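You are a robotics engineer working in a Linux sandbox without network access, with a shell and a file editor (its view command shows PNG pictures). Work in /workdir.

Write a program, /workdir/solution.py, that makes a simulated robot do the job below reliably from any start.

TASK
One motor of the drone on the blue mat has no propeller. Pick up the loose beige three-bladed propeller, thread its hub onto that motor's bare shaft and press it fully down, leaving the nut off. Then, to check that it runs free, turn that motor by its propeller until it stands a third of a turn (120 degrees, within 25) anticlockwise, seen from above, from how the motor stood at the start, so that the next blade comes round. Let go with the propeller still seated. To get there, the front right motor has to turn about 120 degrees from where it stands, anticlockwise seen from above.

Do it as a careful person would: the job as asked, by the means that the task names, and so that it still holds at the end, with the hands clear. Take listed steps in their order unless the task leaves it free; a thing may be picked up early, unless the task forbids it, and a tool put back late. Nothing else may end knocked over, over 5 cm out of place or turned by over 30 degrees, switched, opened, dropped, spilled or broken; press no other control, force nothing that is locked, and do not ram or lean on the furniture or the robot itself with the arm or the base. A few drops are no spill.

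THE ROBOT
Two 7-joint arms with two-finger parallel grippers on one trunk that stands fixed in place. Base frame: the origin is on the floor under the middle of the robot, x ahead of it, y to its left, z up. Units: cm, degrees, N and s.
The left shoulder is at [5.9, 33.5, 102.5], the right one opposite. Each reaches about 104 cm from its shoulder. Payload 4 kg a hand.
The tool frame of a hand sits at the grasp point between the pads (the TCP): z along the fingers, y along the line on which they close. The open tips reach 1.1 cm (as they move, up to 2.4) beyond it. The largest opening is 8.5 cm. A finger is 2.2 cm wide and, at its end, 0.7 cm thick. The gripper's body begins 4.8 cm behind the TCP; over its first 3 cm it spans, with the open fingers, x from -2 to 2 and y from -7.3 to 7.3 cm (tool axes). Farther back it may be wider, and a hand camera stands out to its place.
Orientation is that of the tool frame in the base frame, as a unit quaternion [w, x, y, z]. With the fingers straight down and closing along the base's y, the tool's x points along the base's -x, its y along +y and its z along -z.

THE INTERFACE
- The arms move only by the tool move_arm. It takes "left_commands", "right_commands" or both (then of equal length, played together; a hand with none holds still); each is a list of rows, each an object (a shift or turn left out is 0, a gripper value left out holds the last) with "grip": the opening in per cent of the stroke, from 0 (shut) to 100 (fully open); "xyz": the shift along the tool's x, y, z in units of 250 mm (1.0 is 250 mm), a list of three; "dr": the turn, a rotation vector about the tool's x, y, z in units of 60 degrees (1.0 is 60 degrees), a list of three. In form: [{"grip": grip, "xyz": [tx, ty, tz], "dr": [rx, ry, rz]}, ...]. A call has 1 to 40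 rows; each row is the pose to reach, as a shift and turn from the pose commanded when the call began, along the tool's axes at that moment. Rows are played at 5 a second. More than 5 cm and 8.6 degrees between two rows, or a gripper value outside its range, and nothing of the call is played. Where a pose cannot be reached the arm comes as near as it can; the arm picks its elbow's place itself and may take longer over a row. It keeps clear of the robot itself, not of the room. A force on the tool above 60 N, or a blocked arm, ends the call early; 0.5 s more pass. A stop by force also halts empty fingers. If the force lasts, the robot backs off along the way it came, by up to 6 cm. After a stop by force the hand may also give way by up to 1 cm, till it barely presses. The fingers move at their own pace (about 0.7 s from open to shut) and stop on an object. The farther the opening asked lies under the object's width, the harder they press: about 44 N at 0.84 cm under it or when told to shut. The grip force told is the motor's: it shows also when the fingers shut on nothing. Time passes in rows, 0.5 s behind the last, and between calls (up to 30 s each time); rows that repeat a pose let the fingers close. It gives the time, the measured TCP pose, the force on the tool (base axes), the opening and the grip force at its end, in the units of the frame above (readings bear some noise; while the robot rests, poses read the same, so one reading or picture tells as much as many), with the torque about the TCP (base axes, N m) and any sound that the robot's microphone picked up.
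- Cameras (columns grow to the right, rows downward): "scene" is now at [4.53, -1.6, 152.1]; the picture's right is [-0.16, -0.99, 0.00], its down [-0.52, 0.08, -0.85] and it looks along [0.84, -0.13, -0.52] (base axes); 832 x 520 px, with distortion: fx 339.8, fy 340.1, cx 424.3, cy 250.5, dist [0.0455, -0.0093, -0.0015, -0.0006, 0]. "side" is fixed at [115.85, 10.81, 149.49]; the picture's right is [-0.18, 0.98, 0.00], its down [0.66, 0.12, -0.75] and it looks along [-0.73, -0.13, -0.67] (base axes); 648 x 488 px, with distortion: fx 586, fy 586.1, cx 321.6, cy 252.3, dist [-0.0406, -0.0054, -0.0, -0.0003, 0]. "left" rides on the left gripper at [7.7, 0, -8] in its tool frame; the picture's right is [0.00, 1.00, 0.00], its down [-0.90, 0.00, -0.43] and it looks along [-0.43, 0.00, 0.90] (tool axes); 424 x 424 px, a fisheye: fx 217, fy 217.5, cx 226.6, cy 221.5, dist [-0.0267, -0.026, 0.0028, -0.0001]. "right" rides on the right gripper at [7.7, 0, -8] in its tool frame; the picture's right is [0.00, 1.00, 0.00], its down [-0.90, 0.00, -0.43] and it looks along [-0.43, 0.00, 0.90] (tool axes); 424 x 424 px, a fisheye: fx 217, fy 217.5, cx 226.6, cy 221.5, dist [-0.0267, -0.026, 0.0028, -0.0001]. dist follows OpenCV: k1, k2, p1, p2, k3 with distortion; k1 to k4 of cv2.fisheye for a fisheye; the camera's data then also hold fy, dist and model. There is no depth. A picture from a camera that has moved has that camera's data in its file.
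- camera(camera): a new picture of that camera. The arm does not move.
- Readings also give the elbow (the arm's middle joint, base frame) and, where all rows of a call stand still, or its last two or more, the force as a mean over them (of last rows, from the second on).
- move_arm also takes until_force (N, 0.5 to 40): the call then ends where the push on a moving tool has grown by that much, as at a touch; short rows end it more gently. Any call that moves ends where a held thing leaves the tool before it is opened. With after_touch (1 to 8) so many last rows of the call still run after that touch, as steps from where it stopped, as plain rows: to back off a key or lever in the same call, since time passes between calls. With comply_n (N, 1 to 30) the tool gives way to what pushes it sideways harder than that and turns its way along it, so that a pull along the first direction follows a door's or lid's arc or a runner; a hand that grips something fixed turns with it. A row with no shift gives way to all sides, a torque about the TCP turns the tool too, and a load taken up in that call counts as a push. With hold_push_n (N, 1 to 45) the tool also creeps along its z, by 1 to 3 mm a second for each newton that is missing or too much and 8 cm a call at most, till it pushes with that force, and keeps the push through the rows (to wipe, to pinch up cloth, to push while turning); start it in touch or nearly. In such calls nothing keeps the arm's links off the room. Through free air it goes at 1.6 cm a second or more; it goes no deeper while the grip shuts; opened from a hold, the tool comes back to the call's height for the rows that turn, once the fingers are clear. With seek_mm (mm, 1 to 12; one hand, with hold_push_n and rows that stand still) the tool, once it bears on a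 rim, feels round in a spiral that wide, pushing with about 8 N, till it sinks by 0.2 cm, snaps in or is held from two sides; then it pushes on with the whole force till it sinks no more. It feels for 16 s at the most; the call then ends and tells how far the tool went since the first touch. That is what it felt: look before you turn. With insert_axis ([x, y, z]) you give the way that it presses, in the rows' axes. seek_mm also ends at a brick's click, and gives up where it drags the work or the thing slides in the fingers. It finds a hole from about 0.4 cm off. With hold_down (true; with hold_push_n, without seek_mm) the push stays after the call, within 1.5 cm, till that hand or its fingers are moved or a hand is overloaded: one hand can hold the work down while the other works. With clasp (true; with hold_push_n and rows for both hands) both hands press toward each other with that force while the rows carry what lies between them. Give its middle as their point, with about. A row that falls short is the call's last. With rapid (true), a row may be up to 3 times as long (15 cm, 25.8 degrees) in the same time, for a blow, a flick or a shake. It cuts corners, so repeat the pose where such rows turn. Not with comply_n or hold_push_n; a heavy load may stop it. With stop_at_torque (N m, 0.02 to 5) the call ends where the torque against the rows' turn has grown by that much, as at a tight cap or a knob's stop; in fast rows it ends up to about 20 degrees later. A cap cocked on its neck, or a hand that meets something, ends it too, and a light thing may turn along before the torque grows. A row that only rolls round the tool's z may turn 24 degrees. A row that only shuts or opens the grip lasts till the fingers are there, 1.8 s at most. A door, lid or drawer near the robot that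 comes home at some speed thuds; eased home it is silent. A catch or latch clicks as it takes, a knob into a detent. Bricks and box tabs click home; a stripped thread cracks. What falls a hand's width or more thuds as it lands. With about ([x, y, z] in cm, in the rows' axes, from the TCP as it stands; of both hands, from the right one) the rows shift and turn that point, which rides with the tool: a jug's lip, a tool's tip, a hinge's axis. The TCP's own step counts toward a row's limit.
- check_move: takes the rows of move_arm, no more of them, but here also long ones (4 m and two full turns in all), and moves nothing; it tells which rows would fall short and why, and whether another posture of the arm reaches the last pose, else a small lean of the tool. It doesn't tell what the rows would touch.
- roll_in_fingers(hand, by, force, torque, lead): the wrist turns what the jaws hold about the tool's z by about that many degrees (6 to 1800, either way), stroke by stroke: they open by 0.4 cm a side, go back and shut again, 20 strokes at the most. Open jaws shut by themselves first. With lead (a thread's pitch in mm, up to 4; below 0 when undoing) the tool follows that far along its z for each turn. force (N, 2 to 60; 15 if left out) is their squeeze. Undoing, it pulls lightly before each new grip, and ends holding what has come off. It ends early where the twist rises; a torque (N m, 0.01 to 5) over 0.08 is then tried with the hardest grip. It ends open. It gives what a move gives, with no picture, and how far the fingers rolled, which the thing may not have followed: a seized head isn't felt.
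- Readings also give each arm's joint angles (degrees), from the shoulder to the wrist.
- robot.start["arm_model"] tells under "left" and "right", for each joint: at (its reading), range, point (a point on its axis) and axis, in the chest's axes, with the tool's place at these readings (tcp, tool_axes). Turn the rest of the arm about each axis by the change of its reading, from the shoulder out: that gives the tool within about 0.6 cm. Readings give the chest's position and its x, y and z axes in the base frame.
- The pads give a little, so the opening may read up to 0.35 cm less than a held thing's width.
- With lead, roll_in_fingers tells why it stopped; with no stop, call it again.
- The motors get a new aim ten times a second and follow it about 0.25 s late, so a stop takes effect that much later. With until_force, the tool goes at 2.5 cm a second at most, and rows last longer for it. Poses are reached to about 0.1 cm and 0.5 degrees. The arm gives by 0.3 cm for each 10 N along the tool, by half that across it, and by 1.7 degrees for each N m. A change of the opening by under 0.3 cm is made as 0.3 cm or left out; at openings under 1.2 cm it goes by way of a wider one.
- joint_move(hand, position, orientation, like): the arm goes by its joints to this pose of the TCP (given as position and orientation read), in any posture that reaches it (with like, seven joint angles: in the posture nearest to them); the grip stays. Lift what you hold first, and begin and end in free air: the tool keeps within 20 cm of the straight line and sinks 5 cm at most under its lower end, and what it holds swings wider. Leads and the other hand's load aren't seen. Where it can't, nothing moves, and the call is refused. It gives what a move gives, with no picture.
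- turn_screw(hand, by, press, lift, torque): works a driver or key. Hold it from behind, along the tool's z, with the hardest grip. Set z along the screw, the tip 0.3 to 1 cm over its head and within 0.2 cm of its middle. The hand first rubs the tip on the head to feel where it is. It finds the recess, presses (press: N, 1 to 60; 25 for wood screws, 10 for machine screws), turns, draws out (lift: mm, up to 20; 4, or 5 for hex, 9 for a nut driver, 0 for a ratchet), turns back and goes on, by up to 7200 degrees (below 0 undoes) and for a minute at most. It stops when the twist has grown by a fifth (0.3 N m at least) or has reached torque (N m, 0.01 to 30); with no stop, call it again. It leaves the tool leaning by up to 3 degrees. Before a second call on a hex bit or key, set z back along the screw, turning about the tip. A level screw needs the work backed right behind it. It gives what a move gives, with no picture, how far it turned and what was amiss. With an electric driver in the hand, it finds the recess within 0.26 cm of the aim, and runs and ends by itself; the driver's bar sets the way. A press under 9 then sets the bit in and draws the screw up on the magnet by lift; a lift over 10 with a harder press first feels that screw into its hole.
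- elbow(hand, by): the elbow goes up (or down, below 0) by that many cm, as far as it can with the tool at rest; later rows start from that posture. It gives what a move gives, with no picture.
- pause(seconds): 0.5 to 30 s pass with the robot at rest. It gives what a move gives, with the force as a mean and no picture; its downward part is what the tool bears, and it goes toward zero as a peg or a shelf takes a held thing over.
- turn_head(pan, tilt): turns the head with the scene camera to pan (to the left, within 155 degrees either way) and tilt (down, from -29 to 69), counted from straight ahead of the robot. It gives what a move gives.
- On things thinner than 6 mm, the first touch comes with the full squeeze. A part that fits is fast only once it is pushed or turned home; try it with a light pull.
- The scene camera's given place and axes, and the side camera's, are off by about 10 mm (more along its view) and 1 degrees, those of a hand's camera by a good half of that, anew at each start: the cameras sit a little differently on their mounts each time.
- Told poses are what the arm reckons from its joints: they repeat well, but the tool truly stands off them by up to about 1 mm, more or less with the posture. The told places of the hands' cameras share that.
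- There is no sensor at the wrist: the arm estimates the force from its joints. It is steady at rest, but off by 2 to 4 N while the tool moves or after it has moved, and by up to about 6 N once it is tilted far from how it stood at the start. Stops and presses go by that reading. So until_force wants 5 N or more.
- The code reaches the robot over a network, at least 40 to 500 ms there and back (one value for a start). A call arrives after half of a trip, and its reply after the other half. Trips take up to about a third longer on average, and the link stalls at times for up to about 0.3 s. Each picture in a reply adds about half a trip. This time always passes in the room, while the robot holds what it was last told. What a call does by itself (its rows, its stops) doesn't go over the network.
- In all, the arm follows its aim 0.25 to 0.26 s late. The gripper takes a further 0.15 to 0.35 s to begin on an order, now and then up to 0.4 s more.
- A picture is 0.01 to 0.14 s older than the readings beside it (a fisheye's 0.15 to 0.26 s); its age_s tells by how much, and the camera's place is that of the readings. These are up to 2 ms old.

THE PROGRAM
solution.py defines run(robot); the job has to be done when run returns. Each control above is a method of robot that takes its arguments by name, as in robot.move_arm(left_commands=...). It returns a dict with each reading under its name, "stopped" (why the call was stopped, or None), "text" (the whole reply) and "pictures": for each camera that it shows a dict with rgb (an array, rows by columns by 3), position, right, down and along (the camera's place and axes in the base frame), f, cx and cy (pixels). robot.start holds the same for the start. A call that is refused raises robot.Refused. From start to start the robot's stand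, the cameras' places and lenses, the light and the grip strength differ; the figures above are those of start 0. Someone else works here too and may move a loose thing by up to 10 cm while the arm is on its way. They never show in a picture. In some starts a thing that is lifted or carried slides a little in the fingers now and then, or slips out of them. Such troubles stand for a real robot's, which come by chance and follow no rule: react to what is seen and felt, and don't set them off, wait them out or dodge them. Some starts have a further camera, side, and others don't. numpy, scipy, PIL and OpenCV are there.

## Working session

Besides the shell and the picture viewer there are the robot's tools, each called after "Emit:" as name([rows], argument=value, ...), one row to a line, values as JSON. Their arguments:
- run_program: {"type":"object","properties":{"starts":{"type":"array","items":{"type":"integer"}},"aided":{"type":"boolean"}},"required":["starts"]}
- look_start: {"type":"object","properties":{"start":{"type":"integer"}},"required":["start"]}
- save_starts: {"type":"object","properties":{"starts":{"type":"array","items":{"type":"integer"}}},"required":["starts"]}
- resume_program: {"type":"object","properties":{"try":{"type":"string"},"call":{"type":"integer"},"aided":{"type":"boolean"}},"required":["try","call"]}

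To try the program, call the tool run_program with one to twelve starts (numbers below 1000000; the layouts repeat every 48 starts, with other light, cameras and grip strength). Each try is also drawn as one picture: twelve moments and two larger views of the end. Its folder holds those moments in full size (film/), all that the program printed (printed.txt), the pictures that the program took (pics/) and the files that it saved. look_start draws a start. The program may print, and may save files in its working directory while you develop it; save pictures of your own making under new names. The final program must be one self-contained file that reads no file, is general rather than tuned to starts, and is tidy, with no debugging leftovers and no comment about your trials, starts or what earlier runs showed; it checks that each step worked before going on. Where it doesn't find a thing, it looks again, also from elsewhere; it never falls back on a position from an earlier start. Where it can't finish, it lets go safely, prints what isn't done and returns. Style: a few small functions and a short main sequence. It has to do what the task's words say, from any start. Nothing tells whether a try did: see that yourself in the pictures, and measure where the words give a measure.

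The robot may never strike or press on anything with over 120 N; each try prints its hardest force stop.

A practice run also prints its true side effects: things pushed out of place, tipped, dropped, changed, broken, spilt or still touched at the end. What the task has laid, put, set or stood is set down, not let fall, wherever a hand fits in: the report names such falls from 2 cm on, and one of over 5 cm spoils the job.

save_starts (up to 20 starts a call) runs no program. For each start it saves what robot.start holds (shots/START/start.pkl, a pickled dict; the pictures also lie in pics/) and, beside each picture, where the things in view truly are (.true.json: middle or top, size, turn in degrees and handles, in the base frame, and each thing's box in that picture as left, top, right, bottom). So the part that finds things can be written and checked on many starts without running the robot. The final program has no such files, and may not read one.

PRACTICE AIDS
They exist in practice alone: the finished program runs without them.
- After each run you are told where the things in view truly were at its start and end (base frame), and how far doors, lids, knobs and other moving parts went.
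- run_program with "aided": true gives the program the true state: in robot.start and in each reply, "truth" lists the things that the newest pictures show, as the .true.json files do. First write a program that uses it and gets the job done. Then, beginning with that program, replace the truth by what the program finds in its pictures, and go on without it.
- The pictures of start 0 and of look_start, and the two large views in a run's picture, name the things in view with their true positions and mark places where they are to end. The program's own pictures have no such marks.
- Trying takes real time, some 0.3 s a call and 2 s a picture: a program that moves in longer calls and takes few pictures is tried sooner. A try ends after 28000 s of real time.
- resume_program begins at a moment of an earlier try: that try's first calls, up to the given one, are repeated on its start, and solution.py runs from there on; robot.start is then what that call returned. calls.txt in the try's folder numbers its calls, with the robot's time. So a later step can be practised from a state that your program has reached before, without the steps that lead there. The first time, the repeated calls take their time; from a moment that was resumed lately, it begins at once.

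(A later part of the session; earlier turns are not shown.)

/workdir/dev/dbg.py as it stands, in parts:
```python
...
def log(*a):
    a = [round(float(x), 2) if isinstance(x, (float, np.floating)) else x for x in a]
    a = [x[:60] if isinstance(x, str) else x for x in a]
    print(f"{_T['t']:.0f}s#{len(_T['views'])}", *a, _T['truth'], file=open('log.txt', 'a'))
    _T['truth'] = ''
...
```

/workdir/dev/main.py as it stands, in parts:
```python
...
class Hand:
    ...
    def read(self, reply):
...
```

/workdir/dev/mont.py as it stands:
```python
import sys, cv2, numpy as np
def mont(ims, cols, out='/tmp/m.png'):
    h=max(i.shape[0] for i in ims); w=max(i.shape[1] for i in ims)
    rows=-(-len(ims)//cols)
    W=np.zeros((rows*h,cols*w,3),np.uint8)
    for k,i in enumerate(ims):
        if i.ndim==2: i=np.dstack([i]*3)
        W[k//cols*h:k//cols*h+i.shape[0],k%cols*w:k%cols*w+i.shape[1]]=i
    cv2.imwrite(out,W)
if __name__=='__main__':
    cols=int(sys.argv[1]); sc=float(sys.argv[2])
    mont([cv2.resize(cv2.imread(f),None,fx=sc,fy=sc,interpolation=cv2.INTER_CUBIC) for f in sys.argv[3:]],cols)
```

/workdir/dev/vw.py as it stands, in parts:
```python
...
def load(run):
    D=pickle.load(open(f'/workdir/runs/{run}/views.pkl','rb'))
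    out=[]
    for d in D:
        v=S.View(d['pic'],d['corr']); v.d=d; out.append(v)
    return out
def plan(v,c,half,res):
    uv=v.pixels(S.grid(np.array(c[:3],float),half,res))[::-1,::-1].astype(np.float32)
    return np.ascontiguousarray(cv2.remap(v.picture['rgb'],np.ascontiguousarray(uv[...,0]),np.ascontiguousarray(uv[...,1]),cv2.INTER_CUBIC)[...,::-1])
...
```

```bash
cd /workdir; sed -n 400,800p dev/main.py
```

```text
def find_mat(hand):
    """The middle of the blue mat, at the height of the bench."""
    hand.swing([54, -10, 107], lean(20, 28))
    for across in (-8, 12, -28):
        views = [hand.look([60, across + side, 104], lean(20, 28)) for side in (7, -7)]
        below = hand.tip + [18, 7, -24]
        pairs = shared_features(views, below)
        if pairs:
            plane = grid(np.r_[below[:2], bench_height(pairs)], 45, .3)
            inside = mat_area(views[1], plane)[1]
            if inside.sum() * .3 ** 2 > 300:
                return plane[inside].mean(0)
    raise Unfinished('the blue mat was not found')


def look_round(hand, centre):
    """Views of the bench round centre, from varied poses."""
    yaw = facing(centre) + 10
    over = centre + turned(yaw) @ [-11, 5, CLEAR]
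    poses = [([0, 0, 2], 0, 35, 50), ([-3, 0, 2], 0, 35, -50), ([-4, 0, 0], 0, 22, 0),
             ([4, 0, 0], 0, 45, 0), ([0, -4, 0], -35, 38, 0), ([0, 4, 0], 35, 38, 0)]
    hand.rise(over[2])
    hand.grip(100)
    return [hand.look(over + way, lean(yaw + turn, tilt, roll)) for way, turn, tilt, roll in poses]


def survey(hand, mat):
    """Calibrate the camera over the mat; returns the views and the bench's height."""
    for aside in ([0, 0, 0], [-3, 3, 3]):
        views = look_round(hand, mat + aside)
        pairs = shared_features(views, mat + turned(facing(mat) + 10) @ [-11, 5, 0])
        if len(pairs) > 5:
            correction, miss = calibrate(views, pairs)
            log('calib', correction[:3], np.degrees(correction[3:]), miss, sum(len(p[1]) for p in pairs), bench_height(pairs))
            if miss < .6:
                hand.correction = correction
                return views, bench_height(pairs)
    raise Unfinished('the hand camera could not be calibrated')


def measure_motor(hand, place):
    """The bare motor's pose (or None) from two close views, between the blades of a held propeller."""
    yaw, plane = facing(place), grid(place, 3, .1)
    views = [hand.look(place + 3.5 * UP - 5 * heading(yaw - FLATS + gap), lean(yaw)) for gap in (60, -60)]
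    scores = np.mean([likeness(view.sample(view.metal, plane), SPOKES, SHINE, SPOKE_TURNS, .1) for view in views], 0)
    guesses = [place, *peaks(scores, plane, SPOKE_TURNS, 1, .2)]
    score, pose = best_of(fit_motor(views, guess[:3]) for guess in guesses)
    log('motor', score, pose)
    return pose if score > .45 else None, views[-1]


def find_motor(hand, mat, views=()):
    """The pose of the bare motor, confirmed from close by."""
    for aside in ([0, 0, 0], [-4, 3, 0], [0, -14, 0], [9, 0, 0]):
        for guess in spot_motor(views or look_round(hand, mat + aside), mat):
            hand.rise(mat[2] + CLEAR)
            hand.go(np.r_[guess[:2], mat[2] + CLEAR], lean(facing(guess)), grip=20, rest=0)
            hand.go(guess[:3] + 4 * UP, step=1.5, rest=0)
            pose, _ = measure_motor(hand, guess[:3])
            if pose is not None:
                return pose
        views = ()
    raise Unfinished('the bare motor was not found')


def fallen_propeller(hand, bench, motor):
    """The pose of a propeller that lies by the bare motor or leans on it, or None."""
    yaw = facing(motor.top)
    over = np.r_[motor.top[:2], bench + CLEAR]
    views = [hand.look(over + turned(yaw) @ [back, side, 0], lean(yaw))
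             for back, side in ((-13, -6), (-6, -7), (-6, 7), (-13, 6))]
    guesses = spot_propeller(views, motor.top - UP, 9)
    score, pose = best_of(search_propeller(views, np.r_[guess[:2], bench]) for guess in guesses)
    if score < 33:
        return None
    log('fallen', score, pose[:3] - motor.top, pose[3:], slant(pose))
    return fit_propeller(views, [pose], [.1, .1, .3, 2, 4, 4])[1]


def find_propeller(hand, bench, motor):
    """The pose of the loose propeller; those on the other motors stand higher."""
    hand.rise(bench + CLEAR)
    for aside in ([-19, 8], [-29, 16], [-29, -4], [-8, 18], [-14, -12], [2, 4]):
        over = np.r_[motor.top[:2] + aside, bench + CLEAR]
        hand.go(over - [0, 4, 0], lean(facing(over)), grip=100)
        views = [hand.look(), hand.look(over + [0, 4, 0])]
        for guess in spot_propeller(views, over - CLEAR * UP, 28):
            score, pose = fit_propeller(views, [guess], [.2, .2, .4, 3, 5, 5], gaps=(.4, .15))
            log('prop', guess[:4], score, pose)
            if score > 25 and -1 < pose[2] - bench < 2.7 and apart(pose, motor.top) > 8:
                return pose
        pose = fallen_propeller(hand, bench, motor)
        if pose is not None:
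            return pose
    raise Unfinished('the loose propeller was not found')


def measure_propeller(hand, pose):
    """From close by, its pose counted from the blade ahead (None if it is gone) and whether it is upside down."""
    level = slant(pose) < 15
    yaw = facing(pose) + wrap(pose[3] + FLATS - facing(pose), 120)
    axes, over = lean(yaw if level else facing(pose)), pose[:3] + (5 if level else 6.5) * UP
    hand.go(np.r_[pose[:2], hand.tip[2]], axes, grip=50, rest=0)
    views = [hand.look(over + turned(yaw) @ way, axes) for way in ([-1, 3, 2], [-1, -3, 2], [-1, 0, 0])]
    frame = turned(*pose[3:]) @ turned(yaw - FLATS - pose[3])
    guesses = [np.r_[pose[:3], angles(frame @ side)] for side in (np.eye(3), turned(3, 0, 180))]
    (score, pose), (inverted, _) = (fit_propeller(views, [guess], [.15, .15, .3, 3, 3, 3]) for guess in guesses)
    still_there, pose = fit_propeller(views[-1:], [pose], [.03, .03, 0, .5, 0, 0], gaps=(.08,))
    log('close', score, inverted / score, still_there, pose)
    return pose if min(score, still_there) > 18 else None, slant(pose) < 10 and inverted > 1.03 * score


def hub_in_hand(hand, view):
    """The held hub, from the fingertips in tool axes, and the hand's tilt that levels it; None if it sits badly."""
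    yaw = bearing(hand.axes[:, 2])
    guesses = [np.r_[hand.tip + .25 * UP - .2 * heading(yaw), yaw - turn, pitch, 0]
               for turn in (5, FLATS, 35) for pitch in (-8, 8)]
    score, pose = fit_propeller([view], guesses, [.15, .15, 0, 3, 3, 0], AHEAD)
    log('in hand', hand.width, score, turned(-yaw) @ (pose[:3] - hand.tip), pose[3] - yaw, pose[4])
    if score > 22 and abs(pose[4]) < 18 and np.linalg.norm(pose[:3] - hand.tip) < 1:
        return hand.axes.T @ (pose[:3] - hand.tip), TILT + pose[4] - np.clip(pose[4], -3, 3)
    return None


def check_seat(hand, motor, expected_yaw=None, expected_turn=0):
    """The yaw of the propeller if it sits level on the motor, else None. Brings the motor's turn up to date."""
    hand.rise(motor.top[2] + 4)
    hand.grip(70)
    yaw = facing(motor.top)
    for back in (-2.5, -5):
        views = [hand.look(motor.top + turned(yaw) @ [back, side, 4.5], lean(yaw)) for side in (-2, 3)]
        for guess in spot_propeller(views, motor.top + SEATED * UP, 8)[:1]:
            score, pose = fit_propeller(views, [guess], [.15, .15, .3, 3, 3, 3])
            match, seen = fit_motor(views, np.r_[pose[:2], motor.top[2]], (0, 0, 0, 4), pose)
            log('on motor', score, pose[:3] - motor.top, pose[3:], match, seen[3])
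            if score > 15 and match > .3 and 0 < pose[2] - motor.top[2] < ON_TIP - .4 and abs(pose[4:]).max() < 10:
                ahead = 0 if expected_yaw is None else wrap(pose[3] - expected_yaw, 120)
                motor.note(seen, expected_turn + ahead)
                return pose[3]
    return None


def away_from_drone(view, place):
    """The heading from the drone's body to a place by it."""
    plane = grid(place, 14, .3)
    blue, inside = mat_area(view, plane)
    return bearing((place - plane[inside & ~blue]).sum(0))


# ---------------------------------------------------------------- the steps

def pick(hand, pose):
    """Take the hub between the fingertips, astride the blade ahead. Tells whether it is held."""
    frame = turned(*pose[3:]) @ turned(FLATS)
    axes, ahead, up = frame @ lean(0), frame[:, 0], frame[:, 2]
    hand.go(pose[:3] + .5 * ahead + 1.0 * up, axes, grip=19)
    hand.go(pose[:3] + .5 * ahead - 1.1 * up, axes, step=.08, rest=0, until_force=5)
    pinch = pose[:3] + max((hand.tip - pose[:3]) @ up + .18, -.35) * up
    log('touch', hand.tip - pose[:3], hand.tip[2], hand.stopped)
    hand.go(pinch + .5 * ahead, axes, rest=1)
    hand.go(pinch - .1 * ahead, axes, step=.08, rest=1)
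    hand.grip(0)
    log('gripped', hand.width, hand.tip - pose[:3])
    return hand.holds_hub()


def lower_hub(hand, hub, tilt, target):
    """Bring the hub over target, on the bell's top, and lower it till it touches. Tells whether it slid on."""
    def height():
        return (hand.tip + hand.axes @ hub - target)[2]

    axes, hover = lean(facing(target), tilt), ON_TIP + .6
    hand.go(target + (hover + .5) * UP - axes @ hub, axes)
    errors = []  # log
    for _ in range(9):
        # The joints stick in small sideways steps, so each correction ends with a run downwards.
        error = target + hover * UP - hand.tip - hand.axes @ hub
        errors.append(error[:2])  # log
        if not hand.holds_hub() or (np.linalg.norm(error[:2]) < .035 and abs(error[2]) < .2):
            break
        aim = hand.tip + error * [.6, .6, 1]
        hand.follow([(aim + rise * UP, hand.axes) for rise in (.4, .8, .8, .6, .4, .2, .1, 0)])
    for force in (5, 8):
        if hand.holds_hub() and (force == 5 or ON_TIP - .7 < height() < ON_TIP - .35 or height() > ON_TIP + .3):
            hand.shift((SEATED + .25 - height()) * UP, step=.06, rest=0, until_force=force)
    log('lowered', np.int32(100 * np.array(errors)).tolist(), hand.tip + hand.axes @ hub - target, hand.width, hand.stopped)
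    return height() < ON_TIP - .7


def thread(hand, motor):
    """Feel for the shaft with the held hub, round the place where it is seen. Tells whether it slid on."""
    offsets = [0 * UP] * 2 + [r * heading(a) for r in (.08, .16) for a in (180, 0, 240, 60, 300, 120)]
    for offset in offsets:
        hand.rise(motor.top[2] + 3.5)
        if not hand.holds_hub():
            return False
        pose, view = measure_motor(hand, motor.top)
        motor.lost = pose is None and hand.holds_hub()
        held = hub_in_hand(hand, view) if pose is not None and hand.holds_hub() else None
        if held is None:
            return False
        motor.note(pose)
        if lower_hub(hand, *held, motor.top + offset - .04 * heading(facing(motor.top))):
            return True
    return False


def release(hand):
    hand.grip(22 if hand.width > .8 else 45)
    hand.shift(.3 * heading(bearing(hand.axes[:, 2])), rest=0)
    hand.shift(2.5 * UP, step=.8, rest=0)


def set_down(hand, place):
    """Put what the fingers hold back on the bench, and let go."""
    if hand.width > .08 and hand.squeezing:
        hand.rise(place[2] + 10)
        hand.go(np.r_[place[:2], hand.tip[2]], rest=0)
        hand.go(place[:3] + 3 * UP, step=1, rest=0, until_force=8)
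        hand.go(place[:3] - .8 * UP, step=.15, rest=0, until_force=5)
        hand.shift(.1 * UP, rest=0)
    log('set down', hand.width, hand.tip)
    release(hand)


def choose_blade(pose, motor, misses):
    """The direction of a blade that is clear of the drone and easy to get at; another after two misses."""
    def merit(blade):
        spot = pose[:3] + 3 * blade
        inward = min((spot - motor.top) @ heading(motor.outward), 0)
        clear = apart(spot, motor.top + inward * heading(motor.outward)) + 2 * max(spot[2] - motor.top[2], 0)
        return min(clear, 6) + .4 * inward - abs(wrap(bearing(blade) - facing(spot), 180)) / 60

    blades = heading(np.array([0, 120, 240])) @ turned(*pose[3:]).T
    return sorted(blades, key=merit, reverse=True)[misses // 2 % 2]


def straddle(hand, spot, blade, depth, tilt=TILT):
    """Lower the open fingertips on both sides of a blade, to that depth under spot or to just over the bench."""
    yaw = facing(spot) + np.clip(wrap(bearing(blade) - facing(spot), 180), -45, 65)
    hand.go(spot + 4.5 * UP, step=1.5, grip=27, rest=0, until_force=8)
    hand.go(spot + 3 * UP, lean(yaw, tilt), rest=1, until_force=8)
    hand.go(spot - depth * UP, step=.1, rest=0, until_force=5)
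    log('blade', spot, bearing(blade), yaw, hand.tip - spot, hand.stopped)
    hand.shift(.15 * UP, rest=0)


def draw_clear(hand, pose, blade):
    """Drag the propeller along a low blade. The fingers fork its root loosely: squeezed, it would roll and jam."""
    straddle(hand, pose[:3] + 1.5 * blade, blade, 2)
    hand.grip(11)
    log('pinched', hand.width, hand.tip - pose[:3])
    hand.shift(5.5 * heading(bearing(blade)) + .1 * UP, step=.4, rest=0, until_force=7)
    log('drawn', hand.width, hand.stopped)
    hand.grip(27)


def carry_home(hand, pose, blade, home, turn_over):
    """Lift the propeller by a blade and lay it down at home, on its other side if asked."""
    spot, along = pose[:3] + 3 * blade, bearing(blade)
    straddle(hand, spot, blade, 1.3 if turn_over else min(spot[2] - home[2] - .5, 1.3), 5 if turn_over else TILT)
    hand.grip(0)
    log('pinched', hand.width, hand.tip - spot)
    hand.rise(home[2] + 10)
    roll = turned(along, 0, 55 * turn_over) @ turned(-along)
    hand.go(hand.tip + (home - pose[:3]) * [1, 1, 0], roll @ hand.axes)
    set_down(hand, np.r_[hand.tip[:2], home[2]])
    hand.rise(home[2] + CLEAR + 5)
    hand.swing(hand.tip, lean(facing(home)))


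def fetch(hand, pose, home, motor, misses):
    """Take the propeller by its hub if it lies fit for that, else lay it out afresh. Tells whether it is held."""
    pose, inverted = measure_propeller(hand, pose)
    if pose is None:
        return False
    cramped = slant(pose) > 13 or apart(pose, motor.top) < (8 if inverted or misses % 2 else 4.7)
    blade = choose_blade(pose, motor, misses)
    if not cramped and not inverted:
        if pick(hand, pose):
            return True
        set_down(hand, home)
    elif cramped and (pose[:3] + 3 * blade - home)[2] < 1.6:
        draw_clear(hand, pose, blade)
    else:
        carry_home(hand, pose, blade, home, inverted)
    return False


def mount(hand, mat, motor):
    """Fetch the propeller and thread it onto the shaft, again if it is lost on the way. Returns its yaw there."""
    places = []
    for _ in range(14):
        if motor.lost:
            motor.note(find_motor(hand, mat))
        pose = find_propeller(hand, mat[2], motor)
        misses = sum(apart(pose, place) < 1 for place in places)
        places.append(pose[:3])
        on_shaft = apart(pose, motor.top) < .5 and slant(pose) < 12
        if not on_shaft:
            if not fetch(hand, pose, places[0], motor, misses):
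                continue
            if thread(hand, motor):
                release(hand)
            else:
                set_down(hand, places[0])
        if on_shaft or apart(hand.tip, motor.top) < 1.5:
            yaw = check_seat(hand, motor)
            if yaw is not None:
                return yaw
    raise Unfinished('the propeller did not go onto the shaft')


def press(hand, motor):
    """Push on the hub on both sides of the shaft, harder each time, until it snaps home."""
    for force in (12, 18, 26):
        hand.go(motor.top + 2.8 * UP, lean(facing(motor.top)), grip=10)
        hand.go(motor.top + 1.5 * UP, step=.3, until_force=8)
        hand.shift(-3 * UP, step=.08, rest=0, until_force=force)
        down = hand.tip[2] - motor.top[2] < SEATED + .6
        log('pressed', hand.tip - motor.top, hand.width, hand.stopped, hand.snaps)
        # The fingers open before they lift, lest they have closed on the shaft.
        hand.follow([(hand.tip + rise * UP, hand.axes) for rise in (.1, .2, .3, .3, .3, .3)], grip=24)
        hand.rise(motor.top[2] + 2.8)
        if down and hand.snaps:
            return
    if not down:
        raise Unfinished('the hub did not go fully down')


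def push_blade(hand, motor, yaw, by):
    """Sweep with a fingertip the blade whose way lies farthest from the drone's body."""
    way, axes = np.sign(by), lean(facing(motor.top))
    angles = np.linspace(yaw - 45 * way, yaw + by - 17 * way, int(abs(by) / 4) + 8)
    angles += motor.outward + wrap(angles.mean() - motor.outward, 120) - angles.mean()
    arc = motor.top + 4 * heading(angles) + .15 * UP
    hand.go(arc[0] + 3.2 * UP, axes, grip=0)
    hand.go(arc[0], axes, step=.8, rest=0, until_force=6)
    if not hand.stopped:
        hand.follow([(tip, axes) for tip in [*arc, *arc[:-5:-1]]], until_force=10)
    log('pushed', angles[0], by, hand.stopped)


def turn(hand, motor, yaw):
    """Turn the motor by its propeller, last seen at yaw, until it stands at the goal."""
    by = 0
    for _ in range(6):
        yaw = check_seat(hand, motor, yaw + by, by)
        if yaw is None:
            raise Unfinished('the propeller is not seated')
        by = GOAL - motor.turn
        log('to go', by)
        if abs(by) < 9:
            return
        push_blade(hand, motor, yaw, by)
    raise Unfinished('the motor did not follow its propeller')


def run(robot):
    hand, undone = Hand(robot, 'right'), ['threading the propeller', 'pressing it down', 'turning the motor']
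    try:
        Hand(robot, 'left').go([38, 38, 112], rest=0)
        mat = find_mat(hand)
        views, mat[2] = survey(hand, mat)
        pose = find_motor(hand, mat, views)
        motor = Motor(pose, away_from_drone(views[0], pose[:3]))
        log('side', motor.outward)
        yaw = mount(hand, mat, motor)
        undone.pop(0)
        press(hand, motor)
        undone.pop(0)
        turn(hand, motor, yaw)
        print(f'Done: the propeller is seated and the motor has turned by {motor.turn:.0f} degrees.')
    except (Unfinished, robot.Refused) as reason:
        print(f'Not done: {", ".join(undone)} ({reason}).')
    hand.shift(10 * UP)
```

```bash
cd /workdir; diff dev/main_034.py dev/main.py; cat dev/trouble2.py; cat dev/dbg.py; cat dev/lg2.sh
```

```text
16a17
> POSTURE = [25, 25, -13, 77, 16, 51, -23]  # joint angles that leave the arm room to all sides
24d24
< TWIST = 25  # slope of a blade across its width
157,158d156
<         self.posture = {'position': list(self.tcp), 'orientation': [w, x, y, z],
<                         'like': list(reply[self.side + '_joint angles'])}
164,167d161
<     def reaches(self, spot, axes):
<         rows = [self.row(spot + axes @ TIP + rise * UP, axes) for rise in (7, -1)]
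<         return 'fall short' not in self.robot.check_move(**{self.side + '_commands': rows})['text']
< 
191c185,187
<     def return_to(self, posture):
---
>     def swing(self, tip, axes):
>         """Go through free air, by the joints if possible, so as to arrive in an easy posture."""
>         x, y, z, w = Rotation.from_matrix(axes).as_quat()
193c189,191
<             self.read(self.robot.joint_move(hand=self.side, **posture))
---
>             self.read(self.robot.joint_move(hand=self.side, position=list(tip - axes @ TIP),
>                                             orientation=[w, x, y, z], like=POSTURE))
>         self.go(tip, axes, rest=0)
404c402
<     hand.go([48, -18, 106], lean(90, 0), rest=0)
---
>     hand.swing([54, -10, 107], lean(20, 28))
445c443
<     views = [hand.look(place + 3.5 * UP - 4.2 * heading(yaw - FLATS + gap), lean(yaw)) for gap in (60, -60)]
---
>     views = [hand.look(place + 3.5 * UP - 5 * heading(yaw - FLATS + gap), lean(yaw)) for gap in (60, -60)]
475c473
<     if score < 25:
---
>     if score < 33:
491c489
<             if score > 25 and pose[2] < bench + 2.7 and apart(pose, motor.top) > 8:
---
>             if score > 25 and -1 < pose[2] - bench < 2.7 and apart(pose, motor.top) > 8:
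500a499
>     level = slant(pose) < 15
502,503c501,503
<     hand.go(np.r_[pose[:2], hand.tip[2]], lean(yaw), grip=50, rest=0)
<     views = [hand.look(pose[:3] + turned(yaw) @ way, lean(yaw)) for way in ([-1, 3, 7], [-1, -3, 7], [-1, 0, 5])]
---
>     axes, over = lean(yaw if level else facing(pose)), pose[:3] + (5 if level else 6.5) * UP
>     hand.go(np.r_[pose[:2], hand.tip[2]], axes, grip=50, rest=0)
>     views = [hand.look(over + turned(yaw) @ way, axes) for way in ([-1, 3, 2], [-1, -3, 2], [-1, 0, 0])]
509c509
<     return pose if min(score, still_there) > 20 else None, inverted > 1.03 * score
---
>     return pose if min(score, still_there) > 18 else None, slant(pose) < 10 and inverted > 1.03 * score
625,642c625,628
< def blade_grasps(pose, bench, roll):
<     """Spots on the blades, with tool axes that face each as far as there is room, and those rolled about the blade."""
<     for blade, r, way in itertools.product((0, 120, 240), (3, 4), (1, -1)):
<         frame = turned(*pose[3:]) @ turned(blade, 0, TWIST)
<         spot, (yaw, pitch, slope) = pose[:3] + r * frame[:, 0], angles(frame)
<         room = np.clip((spot[2] - bench - .7) / 3, 0, 1)
<         across = way * turned(yaw, pitch, max(slope - 90, -35 * room))[:, 1]
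<         along = lean(facing(spot), 15 + 25 * room)[:, 2]
<         side = np.cross(across, along) / np.linalg.norm(np.cross(across, along))
<         axes = np.column_stack([side, across, np.cross(side, across)])
<         if side @ heading(facing(spot)) < .4:
<             yield spot, axes, frame @ turned(0, 0, roll) @ frame.T @ axes
< 
< 
< def choose_blade(hand, pose, bench, motor, roll, misses):
<     """A grasp on a blade that is raised, clear of the drone and in reach; the next best after each miss."""
<     def merit(grasp):
<         spot, axes, rolled = grasp
---
> def choose_blade(pose, motor, misses):
>     """The direction of a blade that is clear of the drone and easy to get at; another after two misses."""
>     def merit(blade):
>         spot = pose[:3] + 3 * blade
644,665c630,660
<         clear = min(apart(spot, motor.top + inward * heading(motor.outward)), 4) + .2 * inward
<         easy = (2 * rolled[:, 2] - axes[:, 0]) @ heading(facing(spot))
<         return clear + easy + 1.2 * min(spot[2] - bench, 4) - np.linalg.norm(spot - pose[:3])
< 
<     grasps = sorted(blade_grasps(pose, bench, roll), key=merit, reverse=True)
<     grasps = [grasp for grasp in grasps if hand.reaches(*grasp[:2])] or grasps
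<     return grasps[misses % min(len(grasps), 3)]
< 
< 
< def move_by_blade(hand, pose, home, spot, axes, rolled):
<     """Lift a fallen propeller by a spot on a blade, roll the hand and lay it down at home."""
<     tip = spot + axes @ (TIP - [0, 0, 1.1])
<     before = tip - 3.5 * axes[:, 2]
<     hand.rise(home[2] + CLEAR)
<     hand.go(np.r_[before[:2], home[2] + CLEAR + 4], lean(facing(spot)), grip=28)
<     posture = hand.posture
<     hand.go(before + 4 * UP, step=1.5, rest=0, until_force=10)
<     hand.go(before + 3 * UP, axes, rest=0, until_force=10)
<     hand.go(before, axes, step=.8, rest=1, until_force=6)
<     hand.go(tip, axes, step=.15, rest=0, until_force=5)
<     log('blade', slant(pose), spot - pose[:3], axes[:, 2], hand.tip - tip, hand.stopped)
<     hand.shift(.05 * UP, rest=0)
---
>         clear = apart(spot, motor.top + inward * heading(motor.outward)) + 2 * max(spot[2] - motor.top[2], 0)
>         return min(clear, 6) + .4 * inward - abs(wrap(bearing(blade) - facing(spot), 180)) / 60
> 
>     blades = heading(np.array([0, 120, 240])) @ turned(*pose[3:]).T
>     return sorted(blades, key=merit, reverse=True)[misses // 2 % 2]
> 
> 
> def straddle(hand, spot, blade, depth, tilt=TILT):
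>     """Lower the open fingertips on both sides of a blade, to that depth under spot or to just over the bench."""
>     yaw = facing(spot) + np.clip(wrap(bearing(blade) - facing(spot), 180), -45, 65)
>     hand.go(spot + 4.5 * UP, step=1.5, grip=27, rest=0, until_force=8)
>     hand.go(spot + 3 * UP, lean(yaw, tilt), rest=1, until_force=8)
>     hand.go(spot - depth * UP, step=.1, rest=0, until_force=5)
>     log('blade', spot, bearing(blade), yaw, hand.tip - spot, hand.stopped)
>     hand.shift(.15 * UP, rest=0)
> 
> 
> def draw_clear(hand, pose, blade):
>     """Drag the propeller along a low blade. The fingers fork its root loosely: squeezed, it would roll and jam."""
>     straddle(hand, pose[:3] + 1.5 * blade, blade, 2)
>     hand.grip(11)
>     log('pinched', hand.width, hand.tip - pose[:3])
>     hand.shift(5.5 * heading(bearing(blade)) + .1 * UP, step=.4, rest=0, until_force=7)
>     log('drawn', hand.width, hand.stopped)
>     hand.grip(27)
> 
> 
> def carry_home(hand, pose, blade, home, turn_over):
>     """Lift the propeller by a blade and lay it down at home, on its other side if asked."""
>     spot, along = pose[:3] + 3 * blade, bearing(blade)
>     straddle(hand, spot, blade, 1.3 if turn_over else min(spot[2] - home[2] - .5, 1.3), 5 if turn_over else TILT)
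667c662
<     log('pinched', hand.width, hand.tip - tip)
---
>     log('pinched', hand.width, hand.tip - spot)
669c664,665
<     hand.go(hand.tip + (home[:3] - pose[:3]) * [1, 1, 0], rolled)
---
>     roll = turned(along, 0, 55 * turn_over) @ turned(-along)
>     hand.go(hand.tip + (home - pose[:3]) * [1, 1, 0], roll @ hand.axes)
671,672c667,668
<     hand.rise(home[2] + CLEAR + 4)
<     hand.return_to(posture)
---
>     hand.rise(home[2] + CLEAR + 5)
>     hand.swing(hand.tip, lean(facing(home)))
677,679c673
<     inverted = False
<     if slant(pose) < 15:
<         pose, inverted = measure_propeller(hand, pose)
---
>     pose, inverted = measure_propeller(hand, pose)
682,686c676,680
<     if slant(pose) > 15 or inverted or apart(pose, motor.top) < (8 if misses % 3 == 2 else 4.5):
<         move_by_blade(hand, pose, home, *choose_blade(hand, pose, home[2], motor, 55 * inverted, misses))
<     elif pick(hand, pose):
<         return True
<     else:
---
>     cramped = slant(pose) > 13 or apart(pose, motor.top) < (8 if inverted or misses % 2 else 4.7)
>     blade = choose_blade(pose, motor, misses)
>     if not cramped and not inverted:
>         if pick(hand, pose):
>             return True
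687a682,685
>     elif cramped and (pose[:3] + 3 * blade - home)[2] < 1.6:
>         draw_clear(hand, pose, blade)
>     else:
>         carry_home(hand, pose, blade, home, inverted)
693,694c691,692
<     home, misses = None, 0
<     for _ in range(10):
---
>     places = []
>     for _ in range(14):
698c696,697
<         home = pose if home is None else home
---
>         misses = sum(apart(pose, place) < 1 for place in places)
>         places.append(pose[:3])
701,702c700
<             misses = 0 if fetch(hand, pose, home, motor, misses) else misses + 1
<             if misses:
---
>             if not fetch(hand, pose, places[0], motor, misses):
707c705
<                 set_down(hand, home)
---
>                 set_down(hand, places[0])

# ---- repeated drops by the motor (development only)
_pick, _mount, _thread = pick, mount, thread
_S = {'drops': 0}
def thread(hand, motor):
    rng = np.random.default_rng(int(abs(hand.correction[0]) * 1e7) + _S['drops'])
    if _S['drops'] >= DROPS: return _thread(hand, motor)
    _S['drops'] += 1
    yaw = facing(motor.top); kind = rng.integers(2)
    if kind == 0: at = motor.top + 2.8 * UP + rng.uniform(.05, .35) * heading(rng.uniform(0, 360))
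    else: at = motor.top + 3.5 * UP - rng.uniform(.5, 5) * heading(yaw - FLATS + rng.uniform(-60, 60))
    hand.rise(motor.top[2] + 3.5); hand.go(np.r_[at[:2], motor.top[2] + 3.5], lean(yaw)); hand.go(at); hand.grip(22); hand.rise(motor.top[2] + 7); hand.grip(0); hand.look()
    log('DROPPED', _S['drops'], at - motor.top)
    return False
def mount(hand, mat, motor):
    for _ in range(1):
        try: return _mount(hand, mat, motor)
        except Unfinished as e:
            log('UNFINISHED', str(e))
            if 'did not go' not in str(e): raise
    raise Unfinished('gave up')
_fetch = fetch
def fetch(hand, pose, home, motor, blocked):
    if FLIP and not _S.get('flipped'):
        _S['flipped'] = True
        pose, _ = measure_propeller(hand, pose); carry_home(hand, pose, choose_blade(pose, motor, 0), home, True); log('FLIPPED'); return False
    return _fetch(hand, pose, home, motor, blocked)


# ---- development hooks
import pickle as _pk, time as _time
np.set_printoptions(precision=2, suppress=True, linewidth=200)
_T = {'truth': '', 'views': [], 't': 0, 'q': None}
def log(*a):
    a = [round(float(x), 2) if isinstance(x, (float, np.floating)) else x for x in a]
    a = [x[:60] if isinstance(x, str) else x for x in a]
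    print(f"{_T['t']:.0f}s#{len(_T['views'])}", *a, _T['truth'], file=open('log.txt', 'a'))
    _T['truth'] = ''
_look, _read = Hand.look, Hand.read
def _rd(self, r):
    _read(self, r); _T['t'] = r['time']; _T['q'] = r['right_joint angles']
    _T.setdefault('j6', []).append(r['right_elbow'][1])
    _T['F'] = np.array(r['right_force'])
    if r['stopped'] and 'as much as was asked' not in r['stopped']: log('STOP', r['stopped'][20:80], r['stopped'][80:140], self.tip)
    elif r['stopped']: self.stopped = f"touch F{_T['F']}"
    snd = [l for l in r['text'].split('\n') if 'sound' in l or 'hear' in l]
    if snd: log('SOUND', *snd)
def _lk(self, tip=None, axes=None):
    if tip is not None:
        self.go(tip, axes)
        if np.linalg.norm(self.tip - tip) > .5: log('SHORT', tip, self.tip, np.array(_T['q']))
    r = self.robot.camera(camera=self.side); tr = r.get('truth', [])
    c = [t for t in tr if t['name'] == 'propeller']; m = [t for t in tr if t['name'] == 'front right motor']
    if m: _T.setdefault('m0', m[0]['centre'])
    if 'm0' in _T: c = [t for t in c if t['centre'][2] < 83.9 or (t['centre'][0] < _T['m0'][0] + 8 and t['centre'][1] > _T['m0'][1] - 10)]
    if tr: _T['truth'] = '| T ' + ' '.join(f"{t['centre']} y{t['yaw']} t{t.get('tilt')}" for t in c[:1]) + ''.join(f" M{t['centre'][:2]} {t['now']}" for t in m)
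    _T['views'].append(dict(pic=r['pictures'][self.side], corr=self.correction, tip=self.tip, axes=self.axes, width=self.width, truth=tr, q=_T['q']))
    return View(r['pictures'][self.side], self.correction)
Hand.look, Hand.read = _lk, _rd
_run = run
def run(robot):
    t0 = _time.process_time()
    try: _run(robot)
    finally:
        _pk.dump(_T['views'], open('views.pkl', 'wb')); log('cpu', round(_time.process_time() - t0), 'elbow y', max(_T.get('j6', [0])), min(_T.get('j6', [0])))
#!/bin/bash
# recovery log
for d in "$@"; do echo "== $d"; grep "DROPPED\|FLIPPED\| close\| blade\|pinched\|drawn\|gripped\|STOP\|UNFIN\|to go\|SHORT\|set down 0\.[1-9]\|set down 1" runs/$d/log.txt | tr -s ' ' | sed 's/\[ /[/g; s/ \]/]/g; s/ M\[[^]]*\]/ M/; s/touch F\[[^]]*\]/touch/; s/ght hand): //; s/; the commanded.*//; s/\(\.[0-9]\)[0-9]\([] ]\)/\1\2/g; s/^[0-9]*s//' | sed "s, T \[[^]]*\] y[^ ]*,,; s,close [^[]*,close ," | cut -c1-120; done
```

```bash
cd /workdir; ls runs | tail -50 | tr '\n' ' '; echo; for f in runs/*/log.txt; do awk -v f=$(basename $(dirname $f)) '/DROPPED/{d=1; k=$0; sub(/.*DROPPED/,"",k); sub(/\|.*/,"",k); next} d&&/ (fallen|prop) /&&/fallen/{s=$0; sub(/.*fallen/,"",s); sub(/\|.*/,"",s); print f, k, "->", s; d=0}' $f; done | tr -s ' ' | sed 's/\[ /[/g; s/ \]/]/g; s/\(\.[0-9]\)[0-9]/\1/g' | tail -60
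```

```text
022_start21 022_start22 022_start23 022_start24 022_start250008 022_start40123 022_start5077 022_start777777 023_start23 024_start23 025_start23 026_start23 027_start20 027_start25 027_start26 027_start27 028_start23 028_start25 028_start26 028_start28 029_start23 030_start26 030_start28 030_start29 031_start30 031_start31 031_start32 031_start33 031_start34 031_start35 031_start36 031_start37 031_start38 031_start39 032_start30 033_start30 034_start31 034_start32 034_start33 034_start34 035_start31 035_start32 035_start33 035_start34 036_start32 037_start32 038_start31 038_start32 038_start33 038_start34 
027_start20 1 [-3.9 -2.1 3.5] -> 36.2 [-3.9 -2.2 -2.4] [-16.9 -7.3 4.0] 8.3 
027_start20 2 [-0.0 -0.4 2.8] -> 38.1 [-1. -2.4 -0.3] [-9.7 6.4 29.1] 29.8 
027_start20 3 [-2.9 2.2 3.5] -> 36.5 [-3.3 2.1 -0.6] [-13.9 -34.6 -3.0] 34.7 
027_start25 1 [-0.2 -0.2 2.8] -> 38.6 [-2.8 -1.6 -2.2] [-16.4 -19.0 -9.6] 21.3 
027_start25 2 [-3.6 0.8 3.5] -> 35.3 [-3.7 -0.2 -2.1] [-36.7 7.1 -22.7] 23.8 
027_start25 3 [-0. -0.2 2.8] -> 39.0 [-0.8 -1.5 -0.3] [-6.7 2.8 29.9] 30.0 
027_start26 1 [-3.4 -1.9 3.5] -> 37.7 [-3.5 -1.7 -2.3] [-9.6 -19.2 5.2] 19.9 
027_start26 2 [-0.2 -0.0 2.8] -> 40.4 [-2.6 -0.7 -2.0] [-48.7 7.7 10.8] 13.2 
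027_start26 3 [-0.5 -0.3 3.5] -> 37.7 [-2.3 0.2 -0.6] [-9.2 -46.9 3.0] 47.0 
027_start27 1 [-4.3 -0.8 3.5] -> 36.4 [-4.4 -1.3 -2.] [-15.5 -4.7 0.9] 4.8 
027_start27 2 [-0.1 -0.1 2.8] -> 38.7 [-2.8 -2.0 -1.9] [7.9 -28.4 -4.5] 28.7 
027_start27 3 [-0.7 -0.4 3.5] -> 39.7 [-0.9 -0.3 0.5] [-8.6 0.4 -0.8] 0.9 
028_start23 2 [-0.0 -0.3 2.8] -> 48.1 [-1.1 -2.3 -0.5] [-3.2 6.5 32.0] 32.6 [48, 26, 17] 
028_start23 3 [-1.9 3.3 3.5] -> 49.9 [-2.1 3.2 -2.9] [-20.4 -7.8 -5.9] 9.8 [50, 17] 
028_start25 1 [-1.9 -0.1 3.5] -> 49.1 [-1.8 -1.4 -1.7] [-26.3 -6.4 -2.8] 7.0 [49, 16, 16] 
028_start25 2 [-0.4 1.1 3.5] -> 49.0 [-1.0 1.4 0.4] [-9.0 -24.9 -19.5] 31.3 [49, 16] 
030_start26 1 [-2.4 -1.1 3.5] -> 47.5 [-2.6 -1.5 -2.4] [-18.1 -20.7 2.8] 20.8 [48, 18, 18] 
030_start29 1 [0.2 0.4 2.8] -> 49.7 [-1.6 1.9 -0.5] [-11.6 -38.7 3.2] 38.8 [50, 16, 18] 
034_start31 1 [-0.0 -0.2 2.8] -> 49.8 [-2.6 -1.4 -1.7] [7.5 -34.9 -4.2] 35.1 
034_start31 2 [-0.9 -0.3 3.5] -> 49.8 [-1.8 -1.4 -0.9] [-6.9 -35.8 3.2] 35.9 
034_start31 3 [-1.0 1.0 3.5] -> 49.4 [-2.3 1.5 -1.0] [-1.8 -41.2 -1.1] 41.2 
034_start32 1 [-3.1 -1.7 3.5] -> 49.6 [-3.2 -1.9 -2.0] [-7.8 -5.5 -1.6] 5.7 
034_start32 2 [-2.5 -0.2 3.5] -> 48.2 [-3.4 -1.3 -2.2] [-17.3 -18.7 7.2] 20.0 
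034_start33 1 [-0.1 -0.4 2.8] -> 50.0 [-3.0 -1.9 -2.0] [-6.7 -17.7 -1.9] 17.8 
034_start33 2 [-1.5 -1.2 3.5] -> 46.3 [-1.3 -1.8 -0.1] [-8.3 8.8 35.6] 36.6 
034_start34 1 [-1.9 2.2 3.5] -> 49.9 [-1.6 3.7 -2.9] [-4.2 3.1 1.0] 3.3 
034_start34 2 [-0.8 1.8 3.5] -> 41.9 [-8.0 4.4 1.2] [25.1 1.8 1.4] 2.3 
035_start31 1 [-2.0 1.9 3.5] -> 49.7 [-1.9 2.4 -1.4] [-2.7 -15.6 1.3] 15.6 
035_start32 1 [-1.6 2.6 3.5] -> 49.5 [-1.9 2.5 -1.6] [-7.2 -22.1 -5.6] 22.7 
035_start32 2 [-1.3 1.4 3.5] -> 49.6 [-1.1 3.2 -2.3] [-17.4 -2.2 -2.8] 3.6 
035_start33 1 [0.3 -0.1 2.8] -> 49.8 [1.1 3.9 -2.0] [-26.3 5.0 -3.4] 6.1 
035_start34 1 [-1.1 -0.9 3.5] -> 48.1 [-2.8 -1.7 -1.9] [-9.8 -10.8 -2.6] 11.1 
035_start34 2 [-3.1 2.7 3.5] -> 50.0 [-2.8 3.1 -2.9] [-6.7 -1.8 -3.3] 3.8 
038_start31 1 [-2.9 0.0 3.5] -> 50.0 [-3.7 -1.2 -2.6] [-28.6 -12.4 -1.3] 12.5 
038_start31 2 [-0.0 -0.1 2.8] -> 48.6 [-3.4 0.0 -2.8] [-54.0 9.0 -5.3] 10.4 
038_start32 1 [-1.8 2.9 3.5] -> 49.4 [-2.1 3.2 -2.2] [-8.1 -11.4 -3.9] 12.1 
038_start32 2 [-1.4 1.5 3.5] -> 49.6 [-1.0 3.3 -2.4] [-11.9 -0.1 -2.9] 2.9 
038_start32 3 [0.0 0.0 2.8] -> 49.8 [-1.7 3.1 -2.4] [-33.0 3.1 0.8] 3.2 
038_start33 1 [-3.1 -1.8 3.5] -> 50.0 [-3.5 -1.7 -2.3] [-17.2 -7.3 -3.6] 8.2 
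038_start33 2 [-1.3 1.5 3.5] -> 48.9 [-1.5 3.2 -2.6] [-3.7 0.2 -3.0] 3.0 
038_start33 3 [-0.0 0.2 2.8] -> 49.4 [1.8 3.3 -2.9] [49.8 3.4 -0.3] 3.5 
038_start34 1 [-0.1 -0.3 2.8] -> 50.0 [-2.1 -2.5 -2.0] [2.4 -8.5 4.7] 9.7 
038_start34 2 [-0.1 -0.2 2.8] -> 50.0 [-0.7 -2.2 -1.4] [4.2 -12.6 20.5] 24.0 
```

```bash
cd /workdir; grep -n "^def " dev/main_030.py | sed -n '30,70p' | tr '\n' ' '; echo; awk '/^def set_down/,/^def press/' dev/main_030.py | grep -v "^\s*log(" | sed -n '10,110p'; cat dev/vw.py
```

```text
431:def find_motor(hand, mat, views=()): 448:def fallen_propeller(hand, bench, motor): 462:def find_propeller(hand, bench, motor): 480:def measure_propeller(hand, pose): 493:def hub_in_hand(hand, view): 505:def check_seat(hand, motor, expected_yaw=None, expected_turn=0): 523:def away_from_drone(view, motor): 532:def pick(hand, pose): 547:def lower_hub(hand, hub, tilt, target): 569:def thread(hand, motor): 587:def release(hand): 593:def set_down(hand, place): 605:def blade_grasps(pose, bench, roll): 619:def move_by_blade(hand, pose, home, motor, turn_over): 645:def fetch(hand, pose, home, motor, blocked): 661:def mount(hand, mat, motor): 685:def press(hand, motor): 702:def push_blade(hand, motor, yaw, by): 715:def turn(hand, motor, yaw): 730:def run(robot): 


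def blade_grasps(pose, bench, roll):
    """Spots on the blades, with tool axes that face each as far as there is room, and those rolled about the blade."""
    for blade, r, way in itertools.product((0, 120, 240), (3, 4), (1, -1)):
        frame = turned(*pose[3:]) @ turned(blade, 0, TWIST)
        spot, (yaw, pitch, slope) = pose[:3] + r * frame[:, 0], angles(frame)
        room = np.clip((spot[2] - bench - .7) / 3, 0, 1)
        across = way * turned(yaw, pitch, max(slope - 90, -35 * room))[:, 1]
        along = lean(facing(spot), 25 * room)[:, 2]
        side = np.cross(across, along) / np.linalg.norm(np.cross(across, along))
        axes = np.column_stack([side, across, np.cross(side, across)])
        if side @ heading(facing(spot)) < .4:
            yield spot, axes, frame @ turned(0, 0, roll) @ frame.T @ axes


def move_by_blade(hand, pose, home, motor, turn_over):
    """Lift a fallen propeller by a blade that is raised, clear of the drone and in reach, and lay it at home."""
    def merit(grasp):
        spot, axes, rolled = grasp
        inward = min((spot - motor.top) @ heading(motor.outward), 0)
        clear = apart(spot, motor.top + inward * heading(motor.outward))
        easy = (2 * rolled[:, 2] - axes[:, 0]) @ heading(facing(spot))
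        return min(clear, 3) + .2 * inward + .7 * min(spot[2] - home[2], 5) + easy - .5 * np.linalg.norm(spot - pose[:3])

    hand.rise(home[2] + CLEAR)
    grasps = sorted(blade_grasps(pose, home[2], 55 * turn_over), key=merit, reverse=True)
    spot, axes, rolled = next((grasp for grasp in grasps if hand.reaches(*grasp[:2])), grasps[0])
    tip = spot + axes @ (TIP - [0, 0, 1.1])
    before = tip - 3.5 * axes[:, 2]
    hand.go(np.r_[before[:2], hand.tip[2]], axes, grip=28, rest=0)
    hand.go(before, axes, step=1.5, rest=1, until_force=6)
    hand.go(tip, axes, step=.15, rest=0, until_force=5)
    hand.shift(.05 * UP, rest=0)
    hand.grip(0)
    hand.rise(home[2] + CLEAR)
    hand.shift(0 * UP, axes=rolled)
    set_down(hand, home[:3] + (hand.tcp - pose[:3]) * [1, 1, 0])


def fetch(hand, pose, home, motor, blocked):
    """Take the propeller by its hub if it lies fit for that, else lay it out afresh. Tells whether it is held."""
    inverted = False
    if slant(pose) < 15:
        pose, inverted = measure_propeller(hand, pose)
    if pose is None:
        return False
    if slant(pose) > 15 or inverted or (blocked and apart(pose, motor.top) < 8):
        move_by_blade(hand, pose, home, motor, inverted)
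    elif pick(hand, pose):
        return True
    else:
        set_down(hand, home)
    return False


def mount(hand, mat, motor):
    """Fetch the propeller and thread it onto the shaft, again if it is lost on the way. Returns its yaw there."""
    home, misses = None, 0
    for _ in range(10):
        if motor.lost:
            motor.note(find_motor(hand, mat))
        pose = find_propeller(hand, mat[2], motor)
        home = pose if home is None else home
        on_shaft = apart(pose, motor.top) < .5 and slant(pose) < 12
        if not on_shaft:
            misses = 0 if fetch(hand, pose, home, motor, misses % 3 == 2) else misses + 1
            if misses:
                continue
            if thread(hand, motor):
                release(hand)
            else:
                set_down(hand, home)
        if on_shaft or apart(hand.tip, motor.top) < 1.5:
            yaw = check_seat(hand, motor)
            if yaw is not None:
                return yaw
    raise Unfinished('the propeller did not go onto the shaft')


def press(hand, motor):
import sys; sys.path[:0]=['/workdir','/workdir/dev']
import pickle, numpy as np, cv2, importlib.util
from mont import mont
sp=importlib.util.spec_from_file_location('S','/workdir/dev/main.py'); S=importlib.util.module_from_spec(sp); sp.loader.exec_module(S); S.log=print
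np.set_printoptions(precision=2,suppress=True,linewidth=200)
def load(run):
    D=pickle.load(open(f'/workdir/runs/{run}/views.pkl','rb'))
    out=[]
    for d in D:
        v=S.View(d['pic'],d['corr']); v.d=d; out.append(v)
    return out
def plan(v,c,half,res):
    uv=v.pixels(S.grid(np.array(c[:3],float),half,res))[::-1,::-1].astype(np.float32)
    return np.ascontiguousarray(cv2.remap(v.picture['rgb'],np.ascontiguousarray(uv[...,0]),np.ascontiguousarray(uv[...,1]),cv2.INTER_CUBIC)[...,::-1])
def raw(v): return np.ascontiguousarray(v.picture['rgb'][...,::-1])
def over(v,pose,zoom=3,half=70):
    c=v.pixels(pose[:3]); im=raw(v); M=np.array([[zoom,0,zoom*(half-c[0])],[0,zoom,zoom*(half-c[1])]])
    out=cv2.warpAffine(im,M,(2*half*zoom,)*2,flags=cv2.INTER_CUBIC)
    for p in v.pixels(S.EDGE@S.turned(*pose[3:]).T+pose[:3]): cv2.circle(out,tuple(np.int32(M@[*p,1])),1,(0,0,255),-1)
    return out
if __name__=='__main__':
    V=load(sys.argv[1]); ks=[int(k) for k in sys.argv[2:]]
    mont([cv2.putText(raw(V[k-1]),str(k),(5,20),0,.7,(0,255,0),2) for k in ks],min(3,len(ks)))
```

View /workdir/start0/pics/000_side.png

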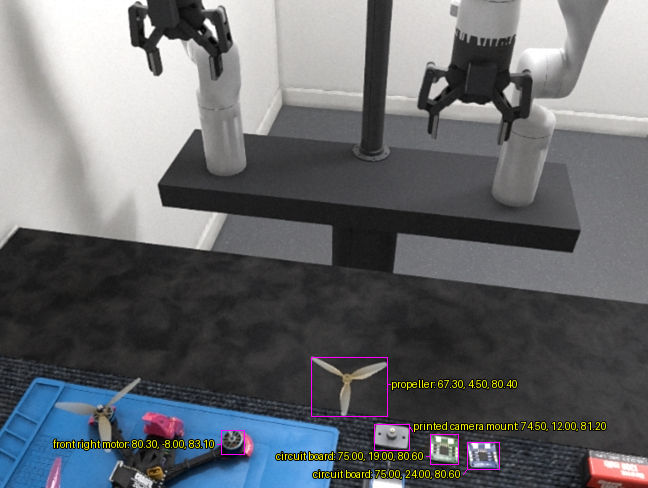

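```bash
cd /workdir; cat > /tmp/fall.py <<'E'
import sys; sys.path[:0]=['/workdir/dev']
from vw import *
import re
ims=[]
for run in ['038_start31','038_start32','038_start33','038_start34','034_start31','034_start33']:
    V=load(run); L=open(f'/workdir/runs/{run}/log.txt').read().split('\n')
    m=[l for l in L if ' motor ' in l and ' on motor' not in l][0]; top=np.array(re.search(r'\[([^]]*)\]',m).group(1).split(),float)[:3]
    d=False;n=0
    for l in L:
        if 'DROPPED' in l: d=True
        if d and ' fallen' in l and n<2:
            k=int(re.search(r'#(\d+)',l).group(1)); d=False;n+=1
            im=plan(V[k-2],top-[0,0,2.3],11,.075); ims.append(cv2.putText(im,run[2:]+f' {k}',(5,15),0,.5,(0,255,0),1))
mont(ims,4)
E
python3 /tmp/fall.py
```

```text
(no output)
```

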